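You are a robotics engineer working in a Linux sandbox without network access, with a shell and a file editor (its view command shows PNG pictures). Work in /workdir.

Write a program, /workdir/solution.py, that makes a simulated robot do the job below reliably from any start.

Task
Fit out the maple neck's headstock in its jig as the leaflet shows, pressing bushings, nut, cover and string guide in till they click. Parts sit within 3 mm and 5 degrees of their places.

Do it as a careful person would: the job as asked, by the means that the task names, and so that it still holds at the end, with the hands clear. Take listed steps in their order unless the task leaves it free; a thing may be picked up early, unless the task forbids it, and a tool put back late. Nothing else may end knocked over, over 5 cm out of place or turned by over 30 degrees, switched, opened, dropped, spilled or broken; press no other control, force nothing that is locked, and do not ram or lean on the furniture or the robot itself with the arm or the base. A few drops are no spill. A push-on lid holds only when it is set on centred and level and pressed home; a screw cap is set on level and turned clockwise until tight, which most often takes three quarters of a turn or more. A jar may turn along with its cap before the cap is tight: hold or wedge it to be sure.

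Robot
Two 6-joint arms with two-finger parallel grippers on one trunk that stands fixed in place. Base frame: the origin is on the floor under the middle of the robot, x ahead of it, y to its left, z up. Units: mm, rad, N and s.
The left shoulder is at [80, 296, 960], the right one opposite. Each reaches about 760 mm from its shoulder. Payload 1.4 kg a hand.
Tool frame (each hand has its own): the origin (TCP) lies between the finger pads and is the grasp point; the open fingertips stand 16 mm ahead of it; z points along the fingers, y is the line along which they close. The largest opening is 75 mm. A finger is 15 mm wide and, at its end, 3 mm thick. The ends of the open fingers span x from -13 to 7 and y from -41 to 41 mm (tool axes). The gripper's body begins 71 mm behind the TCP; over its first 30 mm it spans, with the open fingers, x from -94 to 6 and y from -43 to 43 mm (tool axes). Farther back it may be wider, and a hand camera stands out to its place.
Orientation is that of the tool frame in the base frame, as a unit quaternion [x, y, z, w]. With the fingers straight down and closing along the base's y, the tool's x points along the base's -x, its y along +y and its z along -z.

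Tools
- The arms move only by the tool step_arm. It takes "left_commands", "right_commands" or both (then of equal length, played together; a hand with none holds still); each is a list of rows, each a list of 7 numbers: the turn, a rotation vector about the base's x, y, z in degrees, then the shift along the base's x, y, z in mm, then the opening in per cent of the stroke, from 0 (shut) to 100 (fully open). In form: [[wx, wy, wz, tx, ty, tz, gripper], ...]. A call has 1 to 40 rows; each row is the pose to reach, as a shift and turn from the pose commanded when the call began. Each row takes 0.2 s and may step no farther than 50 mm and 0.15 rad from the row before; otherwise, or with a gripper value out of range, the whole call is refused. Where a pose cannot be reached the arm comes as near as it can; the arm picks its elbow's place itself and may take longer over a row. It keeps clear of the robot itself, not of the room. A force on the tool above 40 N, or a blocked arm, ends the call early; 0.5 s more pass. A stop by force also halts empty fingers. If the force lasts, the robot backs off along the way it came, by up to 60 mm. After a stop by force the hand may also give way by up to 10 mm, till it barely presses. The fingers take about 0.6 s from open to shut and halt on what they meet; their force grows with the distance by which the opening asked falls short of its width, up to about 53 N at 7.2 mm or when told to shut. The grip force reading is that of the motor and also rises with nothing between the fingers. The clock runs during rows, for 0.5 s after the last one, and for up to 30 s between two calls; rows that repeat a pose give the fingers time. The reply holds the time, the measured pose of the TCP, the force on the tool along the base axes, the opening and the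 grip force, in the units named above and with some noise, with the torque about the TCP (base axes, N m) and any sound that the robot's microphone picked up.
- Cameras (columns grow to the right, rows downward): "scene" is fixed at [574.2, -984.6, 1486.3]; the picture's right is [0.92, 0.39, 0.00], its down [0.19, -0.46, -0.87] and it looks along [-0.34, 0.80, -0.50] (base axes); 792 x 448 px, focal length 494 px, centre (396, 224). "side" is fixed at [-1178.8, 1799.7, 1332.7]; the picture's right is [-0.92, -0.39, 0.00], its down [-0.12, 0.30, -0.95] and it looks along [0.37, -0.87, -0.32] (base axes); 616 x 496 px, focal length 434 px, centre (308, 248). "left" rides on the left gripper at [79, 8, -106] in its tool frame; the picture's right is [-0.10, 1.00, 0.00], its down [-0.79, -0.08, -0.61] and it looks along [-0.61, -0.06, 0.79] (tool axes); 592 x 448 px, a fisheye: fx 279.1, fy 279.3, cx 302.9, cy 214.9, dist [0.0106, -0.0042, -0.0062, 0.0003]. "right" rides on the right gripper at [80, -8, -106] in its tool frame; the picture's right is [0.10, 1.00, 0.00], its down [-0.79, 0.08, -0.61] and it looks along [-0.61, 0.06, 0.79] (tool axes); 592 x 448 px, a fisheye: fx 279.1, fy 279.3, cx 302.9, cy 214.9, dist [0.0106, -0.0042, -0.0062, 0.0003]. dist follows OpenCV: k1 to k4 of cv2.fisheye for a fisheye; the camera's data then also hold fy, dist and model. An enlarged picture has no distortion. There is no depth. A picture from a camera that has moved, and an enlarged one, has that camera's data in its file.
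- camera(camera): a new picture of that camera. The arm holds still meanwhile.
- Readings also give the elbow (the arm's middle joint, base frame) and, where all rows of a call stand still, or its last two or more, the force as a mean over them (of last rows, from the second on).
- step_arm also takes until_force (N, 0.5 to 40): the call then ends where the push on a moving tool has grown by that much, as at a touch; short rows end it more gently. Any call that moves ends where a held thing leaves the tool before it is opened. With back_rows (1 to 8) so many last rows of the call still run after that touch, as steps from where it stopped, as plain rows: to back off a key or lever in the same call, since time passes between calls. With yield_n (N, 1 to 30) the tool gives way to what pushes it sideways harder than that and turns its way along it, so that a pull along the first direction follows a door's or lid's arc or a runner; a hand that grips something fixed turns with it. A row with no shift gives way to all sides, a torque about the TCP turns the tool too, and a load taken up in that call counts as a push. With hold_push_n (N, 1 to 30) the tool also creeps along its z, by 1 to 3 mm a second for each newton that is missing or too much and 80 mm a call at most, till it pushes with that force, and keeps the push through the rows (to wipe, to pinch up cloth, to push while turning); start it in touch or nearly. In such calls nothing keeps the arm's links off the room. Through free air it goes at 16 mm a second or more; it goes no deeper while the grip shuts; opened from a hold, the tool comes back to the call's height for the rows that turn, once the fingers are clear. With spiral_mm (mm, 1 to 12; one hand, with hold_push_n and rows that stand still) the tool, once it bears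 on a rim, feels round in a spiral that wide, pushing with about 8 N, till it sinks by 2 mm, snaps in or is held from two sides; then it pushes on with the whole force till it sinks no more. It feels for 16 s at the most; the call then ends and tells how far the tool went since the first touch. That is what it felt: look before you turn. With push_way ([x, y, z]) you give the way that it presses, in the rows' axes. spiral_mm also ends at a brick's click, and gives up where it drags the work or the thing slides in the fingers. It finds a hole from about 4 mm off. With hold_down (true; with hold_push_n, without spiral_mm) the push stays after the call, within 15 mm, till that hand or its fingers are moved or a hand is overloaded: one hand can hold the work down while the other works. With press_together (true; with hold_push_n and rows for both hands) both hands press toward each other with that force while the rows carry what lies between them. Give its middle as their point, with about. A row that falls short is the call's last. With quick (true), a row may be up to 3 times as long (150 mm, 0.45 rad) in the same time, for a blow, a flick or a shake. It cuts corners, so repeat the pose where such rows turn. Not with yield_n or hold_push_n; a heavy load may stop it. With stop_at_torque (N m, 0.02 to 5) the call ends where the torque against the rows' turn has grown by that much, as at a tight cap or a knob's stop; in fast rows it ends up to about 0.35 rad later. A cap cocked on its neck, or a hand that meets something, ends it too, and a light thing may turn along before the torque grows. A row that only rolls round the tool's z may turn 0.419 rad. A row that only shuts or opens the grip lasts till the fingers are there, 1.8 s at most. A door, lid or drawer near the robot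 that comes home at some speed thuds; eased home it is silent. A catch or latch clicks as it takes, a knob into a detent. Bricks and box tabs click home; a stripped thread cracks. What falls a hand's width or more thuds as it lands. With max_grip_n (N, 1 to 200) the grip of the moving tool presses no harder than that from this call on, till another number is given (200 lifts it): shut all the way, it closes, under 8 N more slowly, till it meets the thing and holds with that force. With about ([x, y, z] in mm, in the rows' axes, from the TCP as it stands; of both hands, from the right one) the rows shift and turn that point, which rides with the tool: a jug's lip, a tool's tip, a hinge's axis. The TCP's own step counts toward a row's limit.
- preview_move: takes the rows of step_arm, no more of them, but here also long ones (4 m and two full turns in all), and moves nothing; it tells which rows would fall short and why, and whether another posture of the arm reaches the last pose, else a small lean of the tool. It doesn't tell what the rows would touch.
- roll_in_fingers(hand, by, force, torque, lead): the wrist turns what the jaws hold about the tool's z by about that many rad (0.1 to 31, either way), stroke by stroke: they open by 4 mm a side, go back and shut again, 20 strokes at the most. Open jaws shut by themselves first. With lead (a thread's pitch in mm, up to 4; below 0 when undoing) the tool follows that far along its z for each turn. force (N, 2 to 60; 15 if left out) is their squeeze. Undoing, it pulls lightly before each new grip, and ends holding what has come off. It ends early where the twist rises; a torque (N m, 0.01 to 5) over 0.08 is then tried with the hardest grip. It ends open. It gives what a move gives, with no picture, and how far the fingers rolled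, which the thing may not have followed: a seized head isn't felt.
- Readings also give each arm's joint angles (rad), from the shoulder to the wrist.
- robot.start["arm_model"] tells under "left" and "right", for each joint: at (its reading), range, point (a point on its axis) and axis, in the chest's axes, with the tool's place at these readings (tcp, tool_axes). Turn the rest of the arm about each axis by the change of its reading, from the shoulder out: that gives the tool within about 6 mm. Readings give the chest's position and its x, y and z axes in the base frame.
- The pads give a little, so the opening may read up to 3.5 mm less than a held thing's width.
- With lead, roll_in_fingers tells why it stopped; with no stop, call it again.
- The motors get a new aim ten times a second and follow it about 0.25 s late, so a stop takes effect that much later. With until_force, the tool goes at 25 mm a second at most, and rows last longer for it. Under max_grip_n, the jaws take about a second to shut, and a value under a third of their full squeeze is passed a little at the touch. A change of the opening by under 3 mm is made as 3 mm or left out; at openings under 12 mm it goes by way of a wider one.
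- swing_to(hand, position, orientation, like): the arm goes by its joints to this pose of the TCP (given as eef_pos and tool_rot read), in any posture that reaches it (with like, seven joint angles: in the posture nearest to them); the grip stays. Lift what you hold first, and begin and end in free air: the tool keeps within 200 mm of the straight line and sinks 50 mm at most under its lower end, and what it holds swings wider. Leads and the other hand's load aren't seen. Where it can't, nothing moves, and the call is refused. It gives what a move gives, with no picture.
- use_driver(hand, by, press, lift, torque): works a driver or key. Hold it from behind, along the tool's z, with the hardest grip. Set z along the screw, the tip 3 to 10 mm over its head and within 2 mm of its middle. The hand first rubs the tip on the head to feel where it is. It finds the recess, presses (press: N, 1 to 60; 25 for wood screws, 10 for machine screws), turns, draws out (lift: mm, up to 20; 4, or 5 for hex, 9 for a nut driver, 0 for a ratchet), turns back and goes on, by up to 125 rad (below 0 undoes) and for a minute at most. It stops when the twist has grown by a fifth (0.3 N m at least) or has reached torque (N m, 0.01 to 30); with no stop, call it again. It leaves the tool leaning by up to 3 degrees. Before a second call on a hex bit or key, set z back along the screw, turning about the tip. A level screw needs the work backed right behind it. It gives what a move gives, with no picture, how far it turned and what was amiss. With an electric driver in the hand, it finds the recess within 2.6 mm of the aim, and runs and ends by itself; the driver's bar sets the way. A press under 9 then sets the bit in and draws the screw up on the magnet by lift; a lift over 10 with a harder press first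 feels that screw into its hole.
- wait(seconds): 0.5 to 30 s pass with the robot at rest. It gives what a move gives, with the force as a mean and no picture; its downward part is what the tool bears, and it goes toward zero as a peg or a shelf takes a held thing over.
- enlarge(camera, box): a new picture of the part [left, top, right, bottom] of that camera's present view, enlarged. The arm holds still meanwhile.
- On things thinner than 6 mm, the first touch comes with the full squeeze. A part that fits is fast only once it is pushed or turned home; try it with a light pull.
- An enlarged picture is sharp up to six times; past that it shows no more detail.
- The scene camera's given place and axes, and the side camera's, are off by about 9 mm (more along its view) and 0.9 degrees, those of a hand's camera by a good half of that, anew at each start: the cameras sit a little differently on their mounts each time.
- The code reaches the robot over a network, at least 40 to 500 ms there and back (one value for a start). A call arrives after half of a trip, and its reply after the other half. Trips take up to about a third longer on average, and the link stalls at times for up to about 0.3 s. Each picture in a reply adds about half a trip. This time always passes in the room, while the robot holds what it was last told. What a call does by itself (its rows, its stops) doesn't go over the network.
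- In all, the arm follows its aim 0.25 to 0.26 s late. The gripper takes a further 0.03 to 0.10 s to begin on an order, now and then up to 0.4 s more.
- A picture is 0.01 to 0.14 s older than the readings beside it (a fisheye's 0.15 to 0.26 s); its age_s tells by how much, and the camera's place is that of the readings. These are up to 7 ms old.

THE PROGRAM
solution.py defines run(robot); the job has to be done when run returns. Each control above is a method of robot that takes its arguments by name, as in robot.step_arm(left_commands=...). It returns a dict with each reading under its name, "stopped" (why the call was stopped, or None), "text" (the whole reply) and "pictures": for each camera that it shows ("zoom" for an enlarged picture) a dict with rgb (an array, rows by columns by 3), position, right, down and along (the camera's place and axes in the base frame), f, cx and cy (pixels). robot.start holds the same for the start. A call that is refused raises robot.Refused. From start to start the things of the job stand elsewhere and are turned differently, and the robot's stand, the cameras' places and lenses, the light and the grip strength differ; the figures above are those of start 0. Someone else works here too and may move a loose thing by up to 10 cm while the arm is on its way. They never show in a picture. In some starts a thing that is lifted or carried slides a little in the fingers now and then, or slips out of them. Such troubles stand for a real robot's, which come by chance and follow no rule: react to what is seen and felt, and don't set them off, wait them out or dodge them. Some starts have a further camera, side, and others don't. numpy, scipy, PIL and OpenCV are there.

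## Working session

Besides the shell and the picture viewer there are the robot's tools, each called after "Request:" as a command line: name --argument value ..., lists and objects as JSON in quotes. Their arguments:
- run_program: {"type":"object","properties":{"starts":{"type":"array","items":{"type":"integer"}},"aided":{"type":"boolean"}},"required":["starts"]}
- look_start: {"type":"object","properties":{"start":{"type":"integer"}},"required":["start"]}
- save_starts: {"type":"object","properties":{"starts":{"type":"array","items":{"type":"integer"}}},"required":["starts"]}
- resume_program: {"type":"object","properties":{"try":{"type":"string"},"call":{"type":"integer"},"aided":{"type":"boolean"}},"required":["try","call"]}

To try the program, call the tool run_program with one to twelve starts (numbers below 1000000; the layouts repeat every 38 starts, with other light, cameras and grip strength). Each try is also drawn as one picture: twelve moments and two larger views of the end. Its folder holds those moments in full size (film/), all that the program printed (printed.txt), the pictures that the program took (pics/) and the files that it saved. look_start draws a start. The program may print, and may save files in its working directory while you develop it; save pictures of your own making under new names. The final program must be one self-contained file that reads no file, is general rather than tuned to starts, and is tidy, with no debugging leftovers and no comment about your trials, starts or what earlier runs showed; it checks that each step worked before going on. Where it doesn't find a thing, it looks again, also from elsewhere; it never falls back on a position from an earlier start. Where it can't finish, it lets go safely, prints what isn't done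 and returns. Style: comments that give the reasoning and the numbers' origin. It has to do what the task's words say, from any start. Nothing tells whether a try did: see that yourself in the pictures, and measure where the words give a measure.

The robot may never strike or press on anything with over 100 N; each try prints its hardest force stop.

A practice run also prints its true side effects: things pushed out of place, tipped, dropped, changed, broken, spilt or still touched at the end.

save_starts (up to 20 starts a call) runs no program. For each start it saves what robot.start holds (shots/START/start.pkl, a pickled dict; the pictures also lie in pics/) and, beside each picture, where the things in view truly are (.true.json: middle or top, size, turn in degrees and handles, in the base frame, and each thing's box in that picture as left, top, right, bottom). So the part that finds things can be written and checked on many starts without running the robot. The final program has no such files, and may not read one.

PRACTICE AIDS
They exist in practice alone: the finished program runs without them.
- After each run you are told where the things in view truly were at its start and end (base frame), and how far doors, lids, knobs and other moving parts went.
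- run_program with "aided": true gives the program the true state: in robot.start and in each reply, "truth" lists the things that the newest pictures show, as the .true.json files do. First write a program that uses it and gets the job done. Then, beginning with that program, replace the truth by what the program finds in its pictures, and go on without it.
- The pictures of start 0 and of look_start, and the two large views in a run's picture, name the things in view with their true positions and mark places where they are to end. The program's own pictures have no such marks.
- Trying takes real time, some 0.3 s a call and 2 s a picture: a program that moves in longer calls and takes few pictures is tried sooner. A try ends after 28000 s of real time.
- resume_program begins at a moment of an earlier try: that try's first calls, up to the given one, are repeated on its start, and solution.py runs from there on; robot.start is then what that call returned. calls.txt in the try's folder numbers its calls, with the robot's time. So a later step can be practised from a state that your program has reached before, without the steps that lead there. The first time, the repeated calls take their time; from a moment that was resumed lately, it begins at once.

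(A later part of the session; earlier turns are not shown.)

```bash
cd /workdir; cat dev/src/g_hands.py
```

```text
# --------------------------------------------------------------------------- handling

class Hands(Eyes):
    """Picks parts up, puts them down and fits them."""

    def pick(self, part, move):
        """Take a part. False if it lies otherwise than was thought, so that the grip must be chosen anew."""
        kind, thought, arm = part.kind, part.T, move.arm
        arm.opening = move.width + move.spare
        rise = carry(thought, part.shape.points)[:, 2].max() - carry(thought @ move.grasp, hand_points(0))[:, 2].min()
        above = overlook(arm, thought @ move.grasp, thought[:3, 3], rise + 25)
        self.go(arm, above)
        if not self.examine(arm, part, thought, 10):
            if not self.visit(arm, part, thought, 10):
                part.lose(thought[:3, 3])
                raise Failure(f'the {kind.name} is no longer where it was')
            self.go(arm, above)
        moved = gap(thought, part.T)
        if norm(moved[:3]) > 5 or norm(moved[3:]) > 0.1:
            return False
        goal, point = part.T @ move.grasp, np.array([0, 0, 11])  # between the pads' ends
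        arm.move(raised(goal, rise + 3), 12)
        arm.part, part.homes = part, [part.T]
        part.lose(part.T[:3, 3])  # till it is let go of in good order
        arm.land(goal, point, (1.4, 1.9 if kind is HEADS else 1.2))
        miss = carry(inv(arm.tool()) @ goal, point) - point
        arm.grip(0)
        print('   grip', miss, arm.width)  # DEV
        if not -2.2 < arm.width - move.width < 1.0:  # the pads give by about 1.2 mm
            raise Failure(f'the {kind.name} is not well in the fingers')
        arm.held = shift(miss[0], 0, miss[2]) @ inv(move.grasp)  # closing has centred it between the fingers
        arm.pinched = arm.width
        arm.move(raised(arm.tool(), 14), 4)
        return True

    @staticmethod
    def check_hold(arm):
        if abs(arm.width - arm.pinched) > 2:
            raise Failure(f'the {arm.part.kind.name} has slipped')

    def carry_to(self, arm, goal):
        tools = np.array([arm.tool(), goal @ inv(arm.held)])
        self.go(arm, tools[1], max(18, *tools[:, 2, 3] - arm.part.shape.bottom(tools @ arm.held)))
        self.check_hold(arm)

    def regard(self, arm):
        """See how the part sits in the fingers. Gives the view, and whether that has shown it."""
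        kind = arm.part.kind
        view = self.bench.mask(arm.look(around(carry(arm.tool() @ arm.held, (0, 0, 0)), 48)))
        T, pinched = view.tool @ arm.held, shift(z=kind.height)
        roll = 0.001 if kind.round else 0.05

        def fit_from(start, spread):
            fit = Fit(kind.shape, [view], start, spread, 2.5, frame=start @ pinched)
            return Fit(kind.shape, [view], fit.T, spread, 1.0, frame=fit.T @ pinched)

        # One picture hardly tells a shift along the line of sight. The grip is known to 0.7 mm,
        # unless the part has slid down since; so a slide has to fit clearly better.
        kept = fit_from(T, (0.7, 0.7, 0.7, 0.06, 0.06, roll))
        print('   held', s6(inv(T @ pinched) @ kept.T @ pinched), '%.2f %d' % (kept.support, kept.count))  # DEV
        slid = [fit_from(raised(T, -drop), (0.6, 0.6, 3, 0.12, 0.12, 2 * roll)) for drop in (0, 3, 6, 9)]
        fit = max([kept] + slid, key=lambda other: other.support + 0.1 * (other is kept))
        print('   SLID', s6(inv(T @ pinched) @ fit.T @ pinched), '%.2f %d' % (fit.support, fit.count)) if fit is not kept else None  # DEV
        if fit.support > 0.5:
            arm.held = inv(view.tool) @ fit.T
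        return view, fit.support > 0.4

    @staticmethod
    def let_go(arm, T=None):
        """Open the fingers round a part, which is then at T (None: to be looked for), and back off upward."""
        part = arm.part
        part.last = carry(arm.tool(), (0, 0, 11))
        arm.ease()
        arm.grip(max(arm.width + 11, part.kind.opening))
        arm.held, arm.part, part.T = None, None, T
        arm.move(raised(arm.tool(), part.kind.top - part.kind.tips + 25), 8)

    def set_down(self, arm, goal):
        self.carry_to(arm, raised(goal, 15))
        _, shown = self.regard(arm)
        arm.push(raised(goal, 3) @ inv(arm.held), (0, 0, 0), arm.held[:3, 3])
        arm.push(goal @ inv(arm.held), 2 * DOWN, arm.held[:3, 3], 3)
        stands = shown and lean_of(goal) < 1 and arm.part.kind is not GUIDES
        self.let_go(arm, shift(*(arm.tool() @ arm.held - goal)[:2, 3]) @ goal if stands else None)

    def put_away(self, arm):
        """After a mishap: free the hand, laying what it still holds on the bench."""
        if arm.held is None or arm.width < 1:
            return self.let_go(arm)
        arm.pinched = arm.width
        arm.move(raised(arm.tool(), 25), 5)
        T, spots = arm.tool() @ arm.held, self.bench.free_spots()
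        T = np.eye(4) if lean_of(T) < 25 else shift(*-T[:2, 3], -arm.part.shape.bottom(T)) @ T
        goals = np.array([shift(*spot) @ spin(z=yaw) @ T for spot in spots for yaw in YAWS])
        cost = awkwardness(self.bench, arm, arm.part, raised(goals, 3) @ inv(arm.held), BENCH)
        self.set_down(arm, goals[(cost + norm(goals[:, :3, 3] - arm.tool()[:3, 3]) / 500).argmin()])

    def aim(self, arm, kind, base, seat):
        """From one picture: the held part's place in the fingers, its seat, and where it must enter."""
        view, shown = self.regard(arm)
        if not shown:
            raise Failure(f'the {kind.name} has turned in the fingers')
        view.cover(kind.shape, view.tool @ arm.held)
        fit = Fit(base.shape, [view], base.T, (1.5, 1.5, 0.6, 0.004, 0.004, 0.005), 3.0)
        print('   base', s6(inv(base.T) @ fit.T), '%.2f %d' % (fit.support, fit.count))  # DEV
        seen = fit.T if fit.support > 0.5 else base.T
        goal = seen @ seat
        if kind is not BUSHINGS:
            return goal, goal
        head = min(self.bench.all_of(HEADS), key=lambda head: norm((head.T - goal)[:3, 3]))
        view.uncover()
        self.bench.mask(view, head).cover(kind.shape, view.tool @ arm.held)
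        post = seen @ inv(base.T) @ head.T
        fit = Fit(POST, [view], post, (0.7, 0.7, 0.1, 0.002, 0.002, 0.001), 1.5, seen[2, 3] + HEADSTOCK + 0.5)
        print('   post', s6(inv(post) @ fit.T)[:3], '%.2f %d' % (fit.support, fit.count))  # DEV
        tip = carry(fit.T if fit.support > 0.6 and fit.count > 30 else post, (0, 0, HEADS.top))
        return goal, shift(*(tip - goal[:3, 3])[:2]) @ goal

    @staticmethod
    def height_over(arm, goal):
        return (inv(goal) @ arm.tool() @ arm.held)[2, 3]

    @staticmethod
    def enter(arm, kind, goal, foot):
        """Bring a peg into its hole as one does by feel: tipped, so that `foot`, a point of its edge, is lowest.

        That point dips into the hole from some mm off and is slid against the hole's wall, which
        lines the peg up. Then the peg is set upright and sinks. A bushing goes onto its post the
        same way, with the edge of its bore. The forces (N) are just enough to move the parts,
        which slide easily, past the joints' friction.
        """
        point, way = carry(arm.held, foot), goal[:3, :3] @ kind.ways(foot)[1]

        def tool(inside, depth, tip):
            return goal @ kind.tipped(foot, inside, depth, tip) @ inv(arm.held)

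        def tell(name):  # DEV
            T = inv(goal) @ arm.tool() @ arm.held  # DEV
            print('   %-6s' % name, carry(T, foot) - foot - (0, 0, kind.over), s6(T)[3:])  # DEV

        arm.land(tool(kind.inside, -2, kind.tip), point, (kind.inside / 2, 1.5))
        tell('land')  # DEV
        gap_left = (carry(arm.tool(), point) - carry(tool(0, 1, 0), point))[2]
        arm.push(raised(arm.tool(), -gap_left), 1.2 * DOWN, point, 3)
        tell('touch')  # DEV
        arm.push(tool(0, 2, kind.tip), 2 * DOWN + 1.6 * way, point)
        tell('slide')  # DEV
        arm.push(tool(0, 3, 0), 3 * DOWN + 1.1 * way, point, 5)
        tell('right')  # DEV
        arm.push(tool(0, 5, 0), 4 * DOWN, point, 3)
        tell('sink')  # DEV

    def thread(self, arm, goal):
        """Bring a bushing down its post and into the hole, pushing the post to the hole's middle if need be."""
        point, entry = arm.held[:3, 3], BUSHINGS.entry
        arm.push(raised(goal, entry - 2) @ inv(arm.held), 2.5 * DOWN, point, 5)
        for way in ring(0, 0, 0, 1, 5)[[0, 2, 4, 1, 3]]:
            print('   thread', s6(inv(goal) @ arm.tool() @ arm.held))  # DEV
            if self.height_over(arm, goal) < entry - 2.5:
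                break
            arm.push(raised(goal, entry - 3) @ inv(arm.held), 3 * DOWN + 2 * way, point, 3)
        arm.push(goal @ inv(arm.held), 5 * DOWN, point, 3)
        print('   thread', s6(inv(goal) @ arm.tool() @ arm.held))  # DEV
        return self.height_over(arm, goal) < entry - 2

    def insert(self, arm, part, base, seat):
        """Put the held part into its seat, which is given in the base's frame, and let go of it."""
        kind = part.kind
        costs = entry_costs(self.bench, arm, part, base.T @ seat, inv(arm.held)[None])[:, 0]
        feet = [kind.feet[k] for k in np.argsort(costs) if costs[k] <= costs.min() + 1]
        bias = 0.0
        # The aim is least sure along the line of sight, so later tries land nearer to the camera or farther from it.
        for foot, beyond in zip(itertools.cycle(feet), (0, 0, 1.8, -1.8, 0, 3, -3)):
            self.carry_to(arm, raised(base.T @ seat, kind.over + 13))
            goal, start = self.aim(arm, kind, base, seat)
            sight = unit((goal - arm.camera())[:3, 3] * (1, 1, 0))
            self.enter(arm, kind, start @ shift(bias) if kind is NUTS else shift(*beyond * sight) @ start, foot)
            self.check_hold(arm)
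            off = (inv(goal) @ arm.tool() @ arm.held)[:3, 3]
            if kind.over - off[2] < kind.sunk:
                # It rests on the rim, which tells its height in the fingers. The arm gives by 1 mm under this push.
                arm.held = arm.held @ shift(z=0.7 * np.clip(kind.over - off[2] - 1, -2, 2))
            elif kind is NUTS and abs(off[0]) > 1.3:  # its slot is open at both ends
                bias = np.clip(bias - off[0] / 2, -4, 4)
            elif norm(off[:2]) < 5 and (kind is not BUSHINGS or self.thread(arm, goal)):  # farther out, it is beside its post
                return self.let_go(arm, arm.tool() @ arm.held)
            arm.move(raised(arm.tool(), kind.over + 6 - self.height_over(arm, goal)), 4)
        raise Failure(f'the {kind.name} does not go in')

    def check_standing(self, arm, part, base, seat):
        """See that a part stands upright in its hole, about 2 mm proud, as it must before it is pressed."""
        self.go(arm, vantage(arm, seat[:3, 3], 70))
        view = self.lined_up(arm, base, (inv(base.T) @ seat)[:3, 3], 48)
        view.uncover()
        seen = self.read(self.bench.mask(view, part), part, raised(seat, 2), 8)
        if not seen or norm((part.T - seat)[:2, 3]) > 2.3 or lean_of(part.T) > 10:
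            raise Failure(f'the {part.kind.name} does not stand in its hole')

    def press(self, arm, part, base, seat):
        """With the fingertips, press a part that stands in its hole, harder and harder till it clicks."""
        kind, (end, back, front) = part.kind, FINGER[0][:3]
        top = raised(seat, kind.top + 2)  # it stands out by about 2 mm
        tools = raised(top, -kind.tips) @ kind.grasps
        # The wrist is the softest joint, so the fingers stand as upright as the reach allows.
        cost = awkwardness(self.bench, arm, part, tools, top[2, 3]) + kind.barred + (TILTS[:, None] / 25) ** 2
        cost += 0.3 * norm(gap(arm.tool(), tools)[..., 3:])
        tool = tools[np.unravel_index(cost.argmin(), cost.shape)]
        point = np.array([(back + front) / 2 - np.clip(tool[2, 0] / 0.15, -1, 1) * 4.5, 0, end])  # their lower end
        arm.opening = kind.opening
        self.go(arm, raised(tool, 26))
        view = self.lined_up(arm, base, (inv(base.T) @ seat)[:3, 3], 48)
        goal = inv(view.error) @ shift(*top[:3, 3] - carry(tool, point)) @ tool
        arm.grip(kind.opening if kind.press else 0)
        arm.land(raised(goal, 4), point, (1.0, 1.8))
        arm.grip(kind.press)
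        arm.push(raised(arm.tool(), goal[2, 3] - arm.tool()[2, 3]), 2 * DOWN, point, 3)
        touch, way = arm.tool(), DOWN + 0.1 * unit((top[:3, 3] - arm.pivots[0]) * (1, 1, 0))  # slanting eases the joints
        # Push fits take up to 30 N. Far out, the joints trail so much from 20 N on that the robot
        # takes the arm for blocked. Its stop comes a moment late, so the push rises at full speed.
        for force in (9, 14, 19, 25, 30):
            off = carry(arm.tool(), point) - carry(goal, point)
            if arm.clicked or norm(off[:2]) > 7 or -off[2] > 6 + force / 4:  # farther, the tips have slid off
                break
            with contextlib.suppress(Stopped):
                arm.push(raised(arm.tool(), -1.5), force * way, point, 1)
            print('   press', force, carry(arm.tool(), point) - carry(goal, point), arm.clicked, 'tilt %.0f' % lean_of(tool @ spin(y=180)))  # DEV
        arm.push(touch, DOWN, point, 3)
        arm.move(raised(goal, 28), 8)
        arm.grip(kind.opening)

    def lined_up(self, arm, base, point, size):
        """A view of a point of the base, its pose corrected by how the base itself shows in it."""
        view = self.bench.mask(arm.look(around(carry(base.T, point), size)))
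        fit = Fit(base.shape, [view], base.T, (2, 2, 0.5, 0.003, 0.003, 0.005), 3.0)
        if fit.support < 0.6:
            fit = max(fit, locate(base.shape, view, base.T, carry(base.T, point), 12, 0), key=lambda other: other.support)
        print('   line', s6(inv(base.T) @ fit.T), '%.2f %d' % (fit.support, fit.count))  # DEV
        view.error = base.T @ inv(fit.T) if fit.support > 0.5 else np.eye(4)
        view.T, view.tool = view.error @ view.T, view.error @ view.tool
        return view

    def views_of(self, base, point):
        """Two views from different sides, which together tell heights."""
        views = []
        for yaw in (-35, 35):
            self.go(self.right, vantage(self.right, carry(base.T, point), 80, 10, yaw))
            views.append(self.lined_up(self.right, base, point, 80))
        return views

    def is_seated(self, views, part, seat, within=2.0):
        """Whether the views show the part `within` so many mm and 4 degrees of its seat. If so, it gets that pose."""
        kind = part.kind
        for view in views:
            view.uncover()
            self.bench.mask(view, part)
        spread = (0.7, 0.7, 0.3 * len(views) ** 2, 0.015, 0.015, 0.001 if kind.round else 0.03)
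        fit = Fit(kind.shape, views, seat, spread, 1.5, seat[2, 3] + kind.entry + 0.7)
        off = six_of(inv(seat) @ fit.T)
        print('   seated', kind.name, s6(inv(seat) @ fit.T), '%.2f %d' % (fit.support, fit.count))  # DEV
        if fit.support > 0.55 and norm(off[:2]) < 2 and abs(off[2]) < within and norm(off[3:]) < 0.07:
            part.T = seat @ shift(*off[:2])
            return True
        return False

    def make_fast(self, arm, part, base, seat):
        """Press a part that stands in its seat home, if it is of that kind, and check that it is there."""
        kind, point = part.kind, (inv(base.T) @ seat)[:3, 3]
        for _ in range(4):
            if kind.press is not None and not arm.clicked:
                self.check_standing(arm, part, base, seat)
                with contextlib.suppress(Stopped):
                    self.press(arm, part, base, seat)
        part.T = seat
        seen = self.is_seated([self.lined_up(arm, base, point, 48)], part, seat)
        if not (seen if kind.press is None else arm.clicked):
            if not self.is_seated(self.views_of(base, point), part, seat, 2.0 if kind.press is None else 0.6):
                raise Failure(f'the {kind.name} is not home')

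    def plan(self, kind, seat):
        """The part of the kind that is handiest for a seat, and its next move."""
        bench = self.bench
        for again in (False, True):
            loose = [part for part in bench.all_of(kind) if part.seat is None and part.T is not None]
            there = [part for part in loose if norm((part.T - seat)[:2, 3]) < 25]  # one in the way comes first
            costs = seat_costs(bench, self.right, there[0] if there else Thing(kind.shape, kind=kind), seat)
            moves = {part: next_move(bench, self.arms, part, seat, costs) for part in there or loose}
            if any(move.cost < np.inf for move in moves.values()):
                return min(moves.items(), key=lambda item: item[1].cost)
            if again:
                raise Hopeless(f'no {kind.name} is to be found where the hands can take it')
            for part in moves:
                part.T = None
            self.hunt(kind, seat[:3, 3])

    def carry_out(self, part, move, base):
        """Make a move. True if that has fitted the part."""
        arm = move.arm
        print('move', part.kind.name, s6(part.T), 'cost %.2f' % move.cost, arm.side, s6(move.goal), move.last, 'tilt %.0f lean %.0f' % (lean_of(move.grasp @ spin(y=180)), lean_of(part.T)))  # DEV
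        if not self.pick(part, move):
            return False
        if not move.last:
            self.set_down(arm, move.goal)
            return False
        arm.clicked, seat = False, inv(base.T) @ move.goal
        part.homes.append(raised(move.goal, 0 if part.kind.press is None else 2))
        try:
            self.insert(arm, part, base, seat)
            self.make_fast(arm, part, base, move.goal)
        except Failure:
            if not arm.clicked:
                part.lose(move.goal[:3, 3])
                raise
            if arm.part:  # what has clicked is fast: pulling at it would lift the neck
                self.let_go(arm)
            part.T = move.goal
        part.seat = seat
        return True

    def install(self, kind, base, seat):
        """Fit one part of the kind, whatever befalls it on the way."""
        mishap = f'the {kind.name} does not lie still'
        self.bench.whim = 0
        for _ in range(14):
            try:
                for arm in self.arms:
                    if arm.part:
                        self.put_away(arm)
                self.seek(kind)
                if self.carry_out(*self.plan(kind, base.T @ seat), base):
                    return
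            except Hopeless:
                raise
            except Failure as failure:
                mishap, self.bench.whim = str(failure), min(2, self.bench.whim + 0.5)
                print('MISHAP', mishap)  # DEV
        raise Failure(mishap)
```

```bash
cd /workdir; cat dev/src/e_world.py
```

```text
# --------------------------------------------------------------------------- things and their grips

TILTS, YAWS = np.arange(-50, 51, 5), np.arange(0, 360, 15)  # the grips that are considered, in degrees
ANY_WAY, EITHER_WAY, ONE_WAY = range(24), (0, 12), (0,)  # as indices into YAWS
DOWN = np.array([0.0, 0.0, -1.0])


def around(point, radius):
    """The corners of an octahedron, to tell a camera which space to take in."""
    return np.asarray(point) + radius * np.vstack([np.eye(3), -np.eye(3)])


def turned(T, point, angles):
    """T turned about the vertical through `point`, by each of the angles (degrees)."""
    return [shift(*point) @ spin(z=angle) @ shift(*-np.asarray(point)) @ T for angle in angles]


def pinch(height, tips, tilt, yaw, lean=0.0):
    """The tool's pose that pinches the z axis at `height`, with the fingers' lowest edge at `tips`."""
    sine, cosine = np.sin(np.radians(tilt)), np.cos(np.radians(tilt))
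    end, back, front = FINGER[0][:3]
    x = (back + front) / 2 + 4 * sine  # a tilted pad holds a flat thing near its lower corner
    z = end - (height - tips - max((front - x) * sine, (back - x) * sine)) / cosine
    return hand_at((0, 0, height), tilt, yaw, lean) @ shift(-x, 0, -z)


@functools.lru_cache(16)
def hand_points(opening):
    """Points on the hand in the tool's frame: fingers, palm, wrist motor and camera."""
    sections = np.array(FINGER)
    points = [*itertools.product((-94, -45, 8), (-48, 0, 48), [-60]), *itertools.product([-130], (-45, 45), [-180]),
              *around((86, 0, -115), 20)]
    for z in (14.3, 7, -2, -12.4, -28, -46.7, -72):
        x0, x1, y0, y1 = (np.interp(-z, -sections[:, 0], column) for column in sections.T[1:])
        points += [(x, side * (opening / 2 + y), z) for x in np.linspace(x0, x1, 4) for y in (y0 - 4, y1) for side in (-1, 1)]
    return np.array(points)


@dataclasses.dataclass(eq=False)
class Kind:
    """A kind of loose part. Heights are in the part's own frame."""

    name: str
    shape: Shape
    tone: tuple  # its colour and
    size: int  # its breadth, for spotting it from afar
    width: float  # It is pinched where it is this wide,
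    height: float  # at this height,
    tips: float  # with the fingers reaching down to here,
    grips: tuple  # and closing at one of these yaws.
    entry: float  # how far it goes into its hole
    over: float  # how far above its seat it first meets something: the hole's rim or the post's tip
    feet: list  # It enters with one of these points of its lower edge first,
    inside: float  # aimed this far inside the hole,
    tip: float  # tipped by so many degrees,
    sunk: float  # and has entered once it is this far down.
    falls: list  # the turns (degrees about x and y) after which it can also lie on level ground
    holds: list  # where it can be pinched then: height, width, and along which axis (None: any across z)
    press: float = None  # the opening of the fingers whose tips can press it home; None if it sits loose
    round: bool = False

    def __post_init__(self):
        self.opening, self.top = self.width + 10, self.shape.points[:, 2].max()
        self.middle = np.array([0, 0, self.height / 2])
        self.radius = norm(self.shape.points - self.middle).max()
        self.rests = [spin(*turn) @ shift(*-self.middle) for turn in [(0, 0)] + self.falls]
        self.rests = [raised(T, -self.shape.bottom(T)) for T in self.rests]
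        self.grasps = np.array([[pinch(self.height, self.tips, tilt, yaw) for yaw in YAWS] for tilt in TILTS])
        self.barred = np.where(np.isin(range(len(YAWS)), self.grips), 0, np.inf)
        self.turns = ANY_WAY if self.round else ONE_WAY

    def yaws(self, T, span=180):
        """The turns about the vertical that are worth trying when looking for it near pose T."""
        return [0] if self.round and abs(T[2, 2]) > 0.99 else sorted(range(-span, span + 1, 10), key=abs)

    def ways(self, foot):
        """The level directions in which `foot` lies from the middle, and in which it slides to the hole's wall."""
        low = unit(np.array(foot) if self.round else np.sign(foot))
        return low, -low if self.over > self.entry else low  # a bore's wall lies outside its post

    def tipped(self, foot, inside, depth, tip):
        """The part's pose over its seat with `foot` so far inside the rim and below it, tipped by `tip` degrees."""
        low, way = self.ways(foot)
        place = foot - inside * way + (depth - self.over) * DOWN
        return shift(*place) @ spin(*tip * np.cross(low, DOWN)) @ shift(*-np.array(foot))


HEADS = Kind('machine head', HEAD, GOLD, 31, width=5.8, height=30, tips=22.5, grips=ANY_WAY, entry=5, over=5,
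             feet=oblong(0, 0, 0, 21.6, 17.6), inside=3.5, tip=8, sunk=3.0, holds=[(30, 5.8, None)],
             falls=[(90, 0), (-90, 0), (102, 0), (-102, 0), (0, -90), (0, -106), (0, 140)])
BUSHINGS = Kind('bushing', BUSHING, GOLD, 31, width=14.2, height=8.5, tips=4.8, grips=ANY_WAY, entry=6.1, over=19.1,
                feet=ring(0, 0, 0, 3.2, 6), inside=1.8, tip=12, sunk=4.0, press=8.5, round=True,
                falls=[(0, 69), (0, 90), (0, 180)], holds=[(8.5, 14.2, None), (1.5, 9.5, None)])
NUTS = Kind('nut', NUT, WHITE, 21, width=6, height=8.5, tips=6, grips=EITHER_WAY, entry=4.8, over=4.8,
            feet=[(0, 3, 0)], inside=2, tip=5, sunk=2.0, press=0,
            falls=[(90, 0), (180, 0)], holds=[(7, 43, 0), (4, 43, 0)])
COVERS = Kind('truss rod cover', COVER, BLACK, 45, width=30, height=9.2, tips=6.8, grips=EITHER_WAY, entry=7.2, over=7.2,
              feet=oblong(0, 0, 0, 8, 16), inside=3, tip=12, sunk=3.2, press=0,
              falls=[(0, 38), (41, 0), (0, 90), (0, 180)], holds=[(9.2, 30, 1), (9.2, 24, 0), (1.5, 16, 1)])
GUIDES = Kind('string guide', GUIDE, STEEL, 21, width=12, height=15.5, tips=11, grips=ANY_WAY, entry=7.3, over=7.3,
              feet=ring(0, 0, 0, 2, 6), inside=1.6, tip=15, sunk=3.2, press=0, round=True,
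              falls=[(0, 74), (0, 90), (0, 180)], holds=[(15.5, 12, None), (3, 4, None)])


class Thing:
    """A shape at pose T. A part also has a kind, and has no pose while it is lost or in a hand."""

    def __init__(self, shape, T=None, kind=None):
        self.shape, self.T, self.kind = shape, T, kind
        self.seat = None  # once it is fitted: its pose in the frame of the jig or the neck
        self.last = None  # the place where it got lost
        self.homes = []  # the poses at which it has rested or was to come to rest

    def lose(self, place):
        self.T, self.seat, self.last = None, None, np.array(place)


class Landmark(Thing):
    """A thing that lies level on the bench and whose pose is part of the calibration."""

    def __init__(self, calibration, shape, T):
        self.calibration, self.shape, self.name = calibration, shape, len(calibration.value)
        self.anchor = shift(T[0, 3], T[1, 3], BENCH) @ spin(z=yaw_of(T))
        calibration.add(self.name, np.zeros(6), (100, 100, 0.4, 0.0005, 0.001, 0.3))

    @property
    def T(self):
        return self.anchor @ nudge(self.calibration.value[self.name])

    def sighted(self, view, fit):
        """Feed a fit to the calibration. Gives how far off it stays, in standard deviations."""
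        seen = inv(view.T) @ fit.T
        # What the arm's model leaves out: about 0.3 mm and 1.5 mrad at the fingertips.
        tips = inv(fit.T) @ view.tool
        spread = np.array([six_of(tips @ nudge(row) @ inv(tips)) for row in np.diag([0.3] * 3 + [0.0015] * 3)])
        covariance = np.linalg.inv(fit.info + np.diag([1e-4] * 3 + [1] * 3)) + spread.T @ spread
        return self.calibration.observe([view.arm.side, self.name],
                                        functools.partial(self.miss, view.arm, view.state, seen), covariance)

    def miss(self, arm, state, seen):
        return six_of(inv(arm.camera(state) @ seen) @ self.T)


class Bench:
    """What is known to be where."""

    def __init__(self):
        self.neck = self.jig = self.rack = None
        self.whim, self.dice = 0.0, np.random.default_rng(0)  # after a mishap, chance has a say in the choice of grips
        self.parts = [Thing(kind.shape, kind=kind) for kind in [HEADS] * 6 + [BUSHINGS] * 6 + [NUTS, COVERS, GUIDES]]

    def all_of(self, kind):
        return [part for part in self.parts if part.kind is kind]

    def things(self, skip=None):
        return [thing for thing in [self.neck, self.jig, self.rack, *self.parts]
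                if thing is not None and thing is not skip and thing.T is not None]

    @staticmethod
    def beside(points, T, body):
        """How far the points lie outside the footprint of a body at pose T (below 0: inside)."""
        ways = ring(0, 0, 0, 1, 16) @ spin(z=yaw_of(T))[:3, :3].T
        return (points @ ways.T - (carry(T, body) @ ways.T).max(0)).max(-1)

    def surfaces(self):
        """The broad surfaces of rack, jig and neck: height, pose and body. Pins and leaflet bear nothing."""
        return [(carry(thing.T, body)[:, 2].max(), thing.T, body) for thing in self.things() if thing not in self.parts
                for body in thing.shape.bulk if 10 < np.ptp(body[:, 0]) < 100]

    def ground(self, places):
        """The height of the topmost surface at the place(s)."""
        return np.max([np.where(self.beside(places, T, body) < 0, height, BENCH) for height, T, body in self.surfaces()], 0)

    def is_ground(self, level, place, within):
        return np.any(np.abs(self.ground(np.vstack([place, ring(*place, within, 8)])) - level) < 1)

    def clearance(self, points, skip=None):
        """How clear the points are of everything: 1 stands for 6 mm beside a thing or 3 mm above it."""
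        clear = (points[..., 2] - BENCH) / 3
        middle = points.reshape(-1, 3).mean(0)
        for thing in self.things(skip):
            for body in thing.shape.bulk:
                if self.beside(middle, thing.T, body) < 300:
                    above = (points[..., 2] - carry(thing.T, body)[:, 2].max()) / 3
                    low = above < 1
                    clear[low] = np.minimum(clear[low], np.maximum(above[low], self.beside(points[low], thing.T, body) / 6))
        return clear

    def mask(self, view, skip=None):
        """Rule out what the hand and the known parts (but one) hide in a view."""
        hide_fingers(view)
        for part in self.parts:
            if part is not skip and part.T is not None and norm(part.T[:3, 3] - view.T[:3, 3]) < 700:
                view.cover(part.shape, part.T, 1.0, self.ground(part.T[:3, 3]))
        return view

    def free_spots(self):
        """Places on the bare bench, between its front edge and the jig, where a part can be set down."""
        spots = carry(self.jig.T, list(itertools.product(range(-215, -80, 25), range(-130, 400, 25), [0])))
        room = np.min([self.beside(spots, thing.T, body) for thing in self.things() for body in thing.shape.bulk], 0)
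        return spots[room > min(50, room.max() - 5)]


def locate(shape, view, T, point, reach, swing, heights=(0,)):
    """Find a flat landmark near pose T: within `reach` mm at `point`, and `swing` degrees."""
    guesses = []
    for height in heights:
        poses = turned(raised(T, height), point, np.linspace(-swing, swing, 2 * int(swing / 1.5) + 1))
        guesses.append(search(shape, view, poses, reach, 1.5 if reach > 30 else 1.0))
    fits = [Fit(shape, [view], guess, (10, 10, 10, 0.06, 0.06, 0.06), 3.5 if len(heights) > 1 else 2.0, frame=shift(*point))
            for guess, _ in sorted(guesses, key=lambda guess: -guess[1])[:2]]
    return max(fits, key=lambda fit: fit.support)


def recognise(kind, view, poses, reach, floor):
    """The fit of a part that lies within `reach` mm of one of the poses, as high up as they do."""
    shape = kind.shape
    guess, _ = search(shape, view, poses, reach, 0.6, floor)
    yaw = 0.1 if len(kind.yaws(guess)) > 1 else 0.001
    T = Fit(shape, [view], guess, (3, 3, 1, 0.1, 0.1, yaw), 2.0, floor, frame=shift(*guess[:3, 3])).T
    # One picture tells the direction of a part well and its distance badly, so it is slid along
    # the line of sight till it rests on its ground. A standing part's lean under 5 degrees is noise.
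    turn, middle = gap(guess, T)[3:], carry(T, kind.middle)
    leaning = norm(turn[:2]) > 0.09 or abs(guess[2, 2]) < 0.99
    if not leaning:
        T = pose(turn=turn * (0, 0, 1)) @ guess
        T = shift(*middle - carry(T, kind.middle)) @ T
    ray = middle - view.T[:3, 3]
    T = shift(*ray * (shape.bottom(guess) - shape.bottom(T)) / ray[2]) @ T
    lean = 0.05 if leaning else 0.003
    return Fit(shape, [view], T, (2, 2, 0.1, lean, lean, yaw), 1.0, floor, frame=shift(*T[:3, 3]))


def guesses(bench, kind, view, place, reach, rests):
    """Fits of a part near the line of sight through `place`: in each of these rests, on each ground there."""
    eye, fits = view.T[:3, 3], []
    for level in {BENCH} | {round(height) for height, _, _ in bench.surfaces()}:
        spot = eye + (place - eye) * (level + 6 - eye[2]) / (place[2] - eye[2])
        for rest in rests if bench.is_ground(level, spot, 0.7 * reach) else []:
            fit = recognise(kind, view, turned(shift(*spot[:2], level) @ rest, spot, kind.yaws(rest)), reach, level + 0.7)
            if fit.count > 40 and bench.is_ground(level, carry(fit.T, kind.middle), 4):
                fits.append(fit)
    return sorted(fits, key=lambda fit: -fit.merit)


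def overlook(arm, tool, place, least):
    """The tool's pose, raised by `least` mm or till the camera looks down on the place at 45 degrees.

    Seen at a flatter angle, a small error in a thing's height makes a large one in its place.
    """
    camera = tool @ arm.camera_mount()
    way = place - camera[:3, 3]
    slant = max(np.pi / 4, np.arccos(-camera[2, 2]) - 0.5)  # it must stay within 0.5 rad of the picture's middle
    return raised(tool, max(least, norm(way[:2]) / np.tan(slant) + way[2]))


def vantage(arm, point, back, tilt=5, yaw=0):
    """A pose in reach, as near as can be to the one asked, that shows the point clear of the fingers."""
    grid = np.array(list(itertools.product(range(-20, 55, 5), range(-90, 91, 10), (-40, 0, 50, 100))))
    aside = shift(0.325 * (106 + back) - 79, 0, -back)  # the point lies 18 degrees off the fingers' direction
    inward = unit((arm.pivots[0] - point) * (1, 1, 0))
    poses = np.array([hand_at(point + short * inward, *angles) @ aside for *angles, short in grid])
    cost = np.where(arm.room(poses) > 0.15, np.abs(grid - (tilt, yaw, 0)) @ (1, 0.3, 1), np.inf)
    if np.isinf(cost.min()):
        raise Failure(f'the {arm.side} arm cannot look at {np.round(point)}')
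    return poses[cost.argmin()]


# --------------------------------------------------------------------------- choosing grips

CRUISE = BENCH + 72  # the tallest things in the way are the posts in the jig, 56 mm high


# The fingers open so many mm wider than what they take: widely if there is room, as a landing hand swings by up to 6 mm.
ROOMY, TIGHT = 19, 10
Move = collections.namedtuple('Move', 'cost arm grasp width spare goal last')  # last: the goal is the seat


def awkwardness(bench, arm, part, tools, height, opening=None):
    """How near each tool pose is to the arm's stops and to things other than the part; inf if it won't do."""
    room = np.minimum(arm.room(tools), arm.room(raised(tools, max(0, CRUISE - height) + 10)))
    clear = np.zeros(room.shape)
    if room.max() > 0.04:
        reached, points = tools[room > 0.04], hand_points(opening or part.kind.opening)
        points = points @ np.swapaxes(reached[:, :3, :3], 1, 2) + reached[:, None, :3, 3]
        clear[room > 0.04] = bench.clearance(points, part).min(1)
    cost = 3 * np.maximum(0, 1 - room / 0.25) ** 2 + 3 * np.maximum(0, 1 - clear) ** 2
    return np.where(clear > 0.15, cost + bench.whim * bench.dice.random(room.shape), np.inf)


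def grip_costs(bench, arm, part, T, spare=ROOMY):
    """For each of the kind's grips, how bad it is with the part at T and the fingers open by `spare` mm."""
    tools = T @ part.kind.grasps
    tilt = np.degrees(np.arcsin(-tools[..., 2, 0]))  # a level camera judges distance badly
    lean = np.degrees(np.arcsin(tools[..., 2, 1]))
    facing = np.cross(tools[..., :3, 1], (0, 0, 1))[..., :2] @ unit(T[:2, 3] - arm.pivots[0, :2])  # 1: straight out
    cost = awkwardness(bench, arm, part, tools, T[2, 3], part.kind.width + spare)
    cost += ((tilt - 5) / 40) ** 2 + (np.maximum(0, tilt - 30) / 15) ** 2 + (lean / 25) ** 2 + 0.15 * (1 - facing)
    return np.where(tools[..., 2, 2] < -0.5, cost, np.inf)


def entry_costs(bench, arm, part, seat, grasps):
    """For each of the kind's feet and each grasp, how awkward the tipped entry is."""
    kind = part.kind
    return np.array([awkwardness(bench, arm, part, seat @ kind.tipped(foot, kind.inside, 0, kind.tip) @ grasps, seat[2, 3])
                     for foot in kind.feet])


def seat_costs(bench, arm, part, seat):
    """For each of the kind's grips, how bad it is for bringing the part into its seat."""
    kind = part.kind
    upright = grip_costs(bench, arm, part, raised(seat, 3 + max(0, kind.entry - kind.tips)), TIGHT)
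    return upright + 0.5 * entry_costs(bench, arm, part, seat, kind.grasps).min(0) + kind.barred


def match(take, put, turns):
    """The cheapest grip that serves at both ends of a move: its cost, the part's turn, its index."""
    total = take + np.array([np.roll(put, -turn, 1) for turn in turns])
    turn, *index = np.unravel_index(total.argmin(), total.shape)
    return total.min(), turns[turn], tuple(index)


def handover_spots(bench, arms, part):
    """Free spots on the bench, the handiest for all these arms first. An arm is most at ease 380 mm out."""
    spots = bench.free_spots()
    reach = np.max([np.abs(norm(spots[:, :2] - arm.pivots[0, :2]) - 380) for arm in arms], 0)
    return spots[np.argsort(reach + 0.1 * norm(spots - part.T[:3, 3]))]


def standing_moves(bench, arms, part, spare, seat, end):
    """The moves that take a standing part toward its seat.

    Only the first arm reaches the seats, at the costs `end`. A part that it can't bring there in one go is first
    set down on the bench, by either arm, where and how it suits.
    """
    kind, first = part.kind, arms[0]
    take = {arm: grip_costs(bench, arm, part, part.T, spare) + kind.barred for arm in arms}
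    cost, turn, index = match(take[first], end, kind.turns)
    yield Move(cost, first, kind.grasps[index], kind.width, spare, seat @ spin(z=YAWS[turn]), True)
    detour = 1.2 if kind is not COVERS else 2.5  # the cost of handling it twice; the cover tips over easily
    if cost > detour + end.min() and kind is not GUIDES:  # the guide doesn't stand on its pin
        for arm in (arm for arm in arms if take[arm].min() < np.inf):
            for spot in handover_spots(bench, (first, arm), part)[:6:3]:
                there = {a: grip_costs(bench, a, part, shift(*spot)) for a in {first, arm}}
                for turn in ANY_WAY:
                    onward = match(np.roll(there[first], -turn, 1) + kind.barred, end, kind.turns)[0]
                    cost, _, index = match(take[arm], there[arm], [turn])
                    goal = shift(*spot) @ spin(z=YAWS[turn])
                    yield Move(cost + onward + detour, arm, kind.grasps[index], kind.width, spare, goal, False)


def fallen_grasps(part, height, width, axis):
    """The grasps that pinch a fallen part along a level line, at one of its kind's holds."""
    T, shape = part.T, part.shape
    point = carry(T, (0, 0, height))
    line = unit(np.cross(T[:3, 2], DOWN) + (0, 0.02, 0)) if axis is None else T[:3, axis]
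    yaw, dip = np.degrees(np.arctan2(line[1], line[0])), min(4, point[2] - shape.bottom(T) - 1.2)
    grasps = [inv(T) @ shift(*point) @ pinch(0, -dip, tilt, yaw + side) for tilt in TILTS for side in (-90, 90)]
    return np.array([grasp for grasp in grasps
                     if abs(line[2]) < 0.25 and not shape.holds_any(carry(grasp, hand_points(width + TIGHT)))])


def righting_moves(bench, arms, part, spare, seat):
    """The moves for a part that has fallen over: it is taken with the hand tilted one way, and put down tilted the other.

    That turns it by some 80 degrees at most. Let go of within 12 degrees of upright, it stands.
    Otherwise it falls again, but onto a better side or in a handier place.
    """
    kind = part.kind
    for arm, (height, width, axis) in itertools.product(arms, kind.holds):
        grasps = fallen_grasps(part, height, width, axis)
        take = awkwardness(bench, arm, part, part.T @ grasps, part.T[2, 3], width + spare) if len(grasps) else [np.inf]
        if np.isinf(np.min(take)):
            continue
        grasps, take = grasps[take < np.inf], take[take < np.inf] + 0.5 * (width != kind.width)
        spot = handover_spots(bench, (arms[0], arm), part)[0]
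        out = unit(spot[:2] - arms[0].pivots[0, :2])
        bearing = np.degrees(np.arctan2(*(spot - arm.pivots[0])[1::-1]))
        hands = np.array([hand_at(spot, tilt, bearing + yaw) for tilt in TILTS for yaw in (0, -60, 60)])
        goals = hands[:, None] @ np.linalg.inv(grasps)
        goals[..., 2, 3] += spot[2] - part.shape.bottom(goals)
        lean, top = np.degrees(np.arccos(np.clip(goals[..., 2, 2], -1, 1))), goals[..., :2, 2] @ out
        if kind is GUIDES:  # it doesn't stand. With its top pointing outward, it can be taken straight to its hole.
            rest = 10 + np.abs(lean - 80) / 10 - 2 * top
        else:
            rest = np.where(lean < 12, lean / 10, 8 + lean / 20)
        cost = take + rest + awkwardness(bench, arm, part, goals @ grasps, spot[2], width + TIGHT)
        index = np.unravel_index(cost.argmin(), cost.shape)
        yield Move(cost[index], arm, grasps[index[1]], width, spare, goals[index], False)
        if kind is GUIDES and arm is arms[0] and width == kind.width:
            goals = np.array([seat @ spin(z=yaw) for yaw in YAWS])
            cost = take + awkwardness(bench, arm, part, raised(goals, 3)[:, None] @ grasps, seat[2, 3])
            cost += 0.5 * np.array([entry_costs(bench, arm, part, goal, grasps).min(0) for goal in goals])
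            index = np.unravel_index(cost.argmin(), cost.shape)
            yield Move(cost[index], arm, grasps[index[1]], width, spare, goals[index[0]], True)


def next_move(bench, arms, part, seat, end):
    """The best next move toward its seat for a loose part; one of infinite cost if there is none."""
    best = Move(np.inf, *[None] * 6)
    for spare, risk in (ROOMY, 0), (TIGHT, 1.5):
        if best.cost > 2 + risk:
            moves = (standing_moves(bench, arms, part, spare, seat, end) if lean_of(part.T) < 25
                     else righting_moves(bench, arms, part, spare, seat))
            best = min([best, *(move._replace(cost=move.cost + risk) for move in moves)], key=lambda move: move.cost)
    return best
```

```bash
cd /workdir; cat dev/src/i_run.py dev/log.py; grep -n "MISHAP" runs/050_start47/dev.txt | head -5
```

```text
# --------------------------------------------------------------------------- the job

# The seats, in the jig's frame and in the neck's. The buttons point outward. The far row comes first.
HEAD_SEATS = [shift(x, y, POCKET) @ spin(z=0 if x > 0 else 180) for x, y in HOLES[::-1]]
NECK_SEATS = {BUSHINGS: [shift(x, y, HEADSTOCK - BUSHINGS.entry) for x, y in HOLES[::-1]],
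              NUTS: [shift(*NUT_SLOT, FRETBOARD - NUTS.entry)],
              COVERS: [shift(*COVER_SLOT, HEADSTOCK - COVERS.entry)],
              GUIDES: [shift(*GUIDE_HOLE, HEADSTOCK - GUIDES.entry)]}


class Job(Hands):
    """The leaflet's steps."""

    def fill(self, kind, base, seats, middle):
        """Fit a part in each seat, and check them all together."""
        parts = self.bench.all_of(kind)
        for _ in range(4):
            for seat in seats:
                if not any(part.seat is not None and norm((part.seat - seat)[:3, 3]) < 1 for part in parts):
                    self.install(kind, base, seat)
            views = self.views_of(base, middle)
            astray = [part for part in parts if not self.is_seated(views, part, base.T @ part.seat)]
            if not astray or kind.press is not None:
                return
            for part in astray:
                part.lose(part.T[:3, 3])
        raise Failure(f'not every {kind.name} stays in its place')

    def fit_heads(self):
        self.fill(HEADS, self.bench.jig, HEAD_SEATS, (0, 0, PLATE))

    def lower_neck(self):
        for _ in range(4):
            carrier = NeckCarry(self)
            try:
                return carrier.run()
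            except Failure as failure:
                print('MISHAP', failure)  # DEV
                carrier.retreat()
            self.find_neck(carrier.start, 30)
            self.fit_heads()
        raise Failure('the neck does not go onto the jig')

    def fit_on_neck(self, kind):
        seats = NECK_SEATS[kind]
        self.fill(kind, self.bench.neck, seats, np.mean(seats, 0)[:3, 3])

    def finish(self):
        """Lay down whatever is still in a hand, and take the hands away."""
        for arm in self.busy:
            with contextlib.suppress(Failure):
                if arm.part:
                    self.put_away(arm)
            with contextlib.suppress(Failure):
                if arm.held is not None:  # the neck, or a part that could not be carried off: straight down with it
                    place = arm.tool()[:3, 3]
                    hang = place[2] - (arm.tool() @ arm.held)[2, 3]
                    arm.load = 0
                    arm.move(raised(arm.tool(), min(0, self.bench.ground(place) + max(hang, 18) - place[2])), 4)
                    arm.grip(min(arm.width + 16, 75))
                    arm.held = None
        for arm in self.busy:
            try:
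                arm.travel(self.rest_pose(arm), CRUISE + 30)
            except Failure:
                arm.swing(arm.angles(self.rest_pose(arm)))
        self.busy = []

    def steps(self):
        return [('finding the things', lambda: (self.calibrate(), self.survey())),
                ('the machine heads', self.fit_heads),
                ('the neck', self.lower_neck),
                ('the bushings', lambda: self.fit_on_neck(BUSHINGS)),
                ('the nut', lambda: self.fit_on_neck(NUTS)),
                ('the truss rod cover', lambda: self.fit_on_neck(COVERS)),
                ('the string guide', lambda: self.fit_on_neck(GUIDES))]


def run(robot):
    job = Job(robot)
    steps, setbacks = job.steps(), 0
    while steps and setbacks < 4:  # a step that is begun again leaves alone what it has done
        try:
            steps[0][1]()
            checkpoint(job, str(8 - len(steps)))  # DEV
            steps.pop(0)
        except (Failure, ArithmeticError, ValueError, cv2.error) as failure:
            print(f'Trouble with {steps[0][0]}: {failure}.')
            __import__('traceback').print_exc(file=_out)  # DEV
            setbacks += 1
            job.finish()
    job.finish()
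    print('Not done: ' + ', '.join(name for name, _ in steps) if steps else 'The headstock is fitted out.')

# ======================= development only
import pickle as _pk, time as _time
import builtins as _bi,sys as _sys
_out=open('dev.txt','w')
def print(*a,**k):
    _bi.print(*a,file=_out,flush=True)
    if str(a[0]).startswith(('Trouble','Not done','The head','calls')): _bi.print(*a)
_LOG={'calls':[],'views':[],'notes':[]}
class _Rec:
    def __init__(s,r): s._r=r;s.start=r.start;s.Refused=r.Refused;s.n=0
    def __getattr__(s,name):
        def f(**kw):
            s.n+=1;_LOG['n']=s.n
            try: r=getattr(s._r,name)(**kw)
            except Exception as e:
                _LOG['calls'].append((name,kw,{'error':str(e)}));raise
            _LOG['calls'].append((name,kw,{k:(v if k!='pictures' else {c:{a:b for a,b in p.items() if a!='rgb'} for c,p in v.items()}) for k,v in r.items()}))
            if name=='step_arm' and _LOG.get('talk',1):
                t=[l for l in r['text'].split('\n') if not l.startswith(('time_s','left_','right_','chest ','left joints','right joints','left joint','right joint','stops so far'))]
                if t: print('   #%d'%s.n,' | '.join(t)[:400])
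            return r
        return f
_look=Arm.look
def _look2(self,*a,**k):
    v=_look(self,*a,**k);v.n=_LOG['n']
    _LOG['views'].append(dict(n=v.n,side=self.side,T=v.T,tool=v.tool,width=v.width,state=v.state,lens={a:b for a,b in v.lens.items() if a!='rgb'}))
    return v
Arm.look=_look2
_Fit=Fit.__init__
def _Fit2(self,shape,views,T,*a,**k):
    _Fit(self,shape,views,T,*a,**k)
    name=[n for n,s in globals().items() if s is shape]
    _LOG['notes'].append(dict(kind='fit',shape=name[0] if name else '?',views=[getattr(v,'n',0) for v in views],T0=T,T=self.T,support=self.support,count=self.count,a=a,k=k))
Fit.__init__=_Fit2
_run_arms=run_arms
def run_arms(plans,**k):
    before={a:(a.q.copy(),a.q_aim.copy()) for a in plans}
    try: return _run_arms(plans,**k)
    finally:
        import sys
        for a in plans: _LOG['notes'].append(dict(kind='run',n=_LOG['n'],side=a.side,who=[sys._getframe(i).f_code.co_name for i in (1,2,3)],q0=before[a][0],aim0=before[a][1],aims=np.array(plans[a]),q=a.q.copy(),tool=a.tool(),J=a.forward(a.q)[1],k=k))
np.set_printoptions(precision=2,suppress=True,linewidth=200)
def s6(T): s=six_of(T);return np.r_[s[:3],np.degrees(s[3:])]
class _P(_pk.Pickler):
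    def persistent_id(s,o):
        if isinstance(o,_Rec): return 'robot'
        if isinstance(o,(type,Shape)) or type(o).__name__ in ('function','Kind'):
            for n,g in globals().items():
                if g is o: return n
def checkpoint(obj,name):
    with open('ck_%s.pkl'%name,'wb') as f: _P(f).dump(obj)
    print('== checkpoint',name,'call',_LOG['n'])
def restore(robot,path):
    class U(_pk.Unpickler):
        def persistent_load(s,n): return robot if n=='robot' else globals()[n]
    return U(open(path,'rb')).load()
_run=run
def run(robot):
    t0=_time.time();rec=_Rec(robot)
    try: _run(rec)
    finally:
        _LOG['start']={k:(v if k!='pictures' else {c:{a:b for a,b in p.items() if a!='rgb'} for c,p in v.items()}) for k,v in robot.start.items()}
        _pk.dump(_LOG,open('log.pkl','wb'));print('calls',rec.n,'pics',len(_LOG['views']),'real %.0f s cpu %.0f s'%(_time.time()-t0,_time.process_time()))
234:MISHAP the bushing does not stand in its hole
469:MISHAP the bushing does not go in
562:MISHAP the bushing does not go in
655:MISHAP the bushing does not go in
736:MISHAP the bushing does not go in
```

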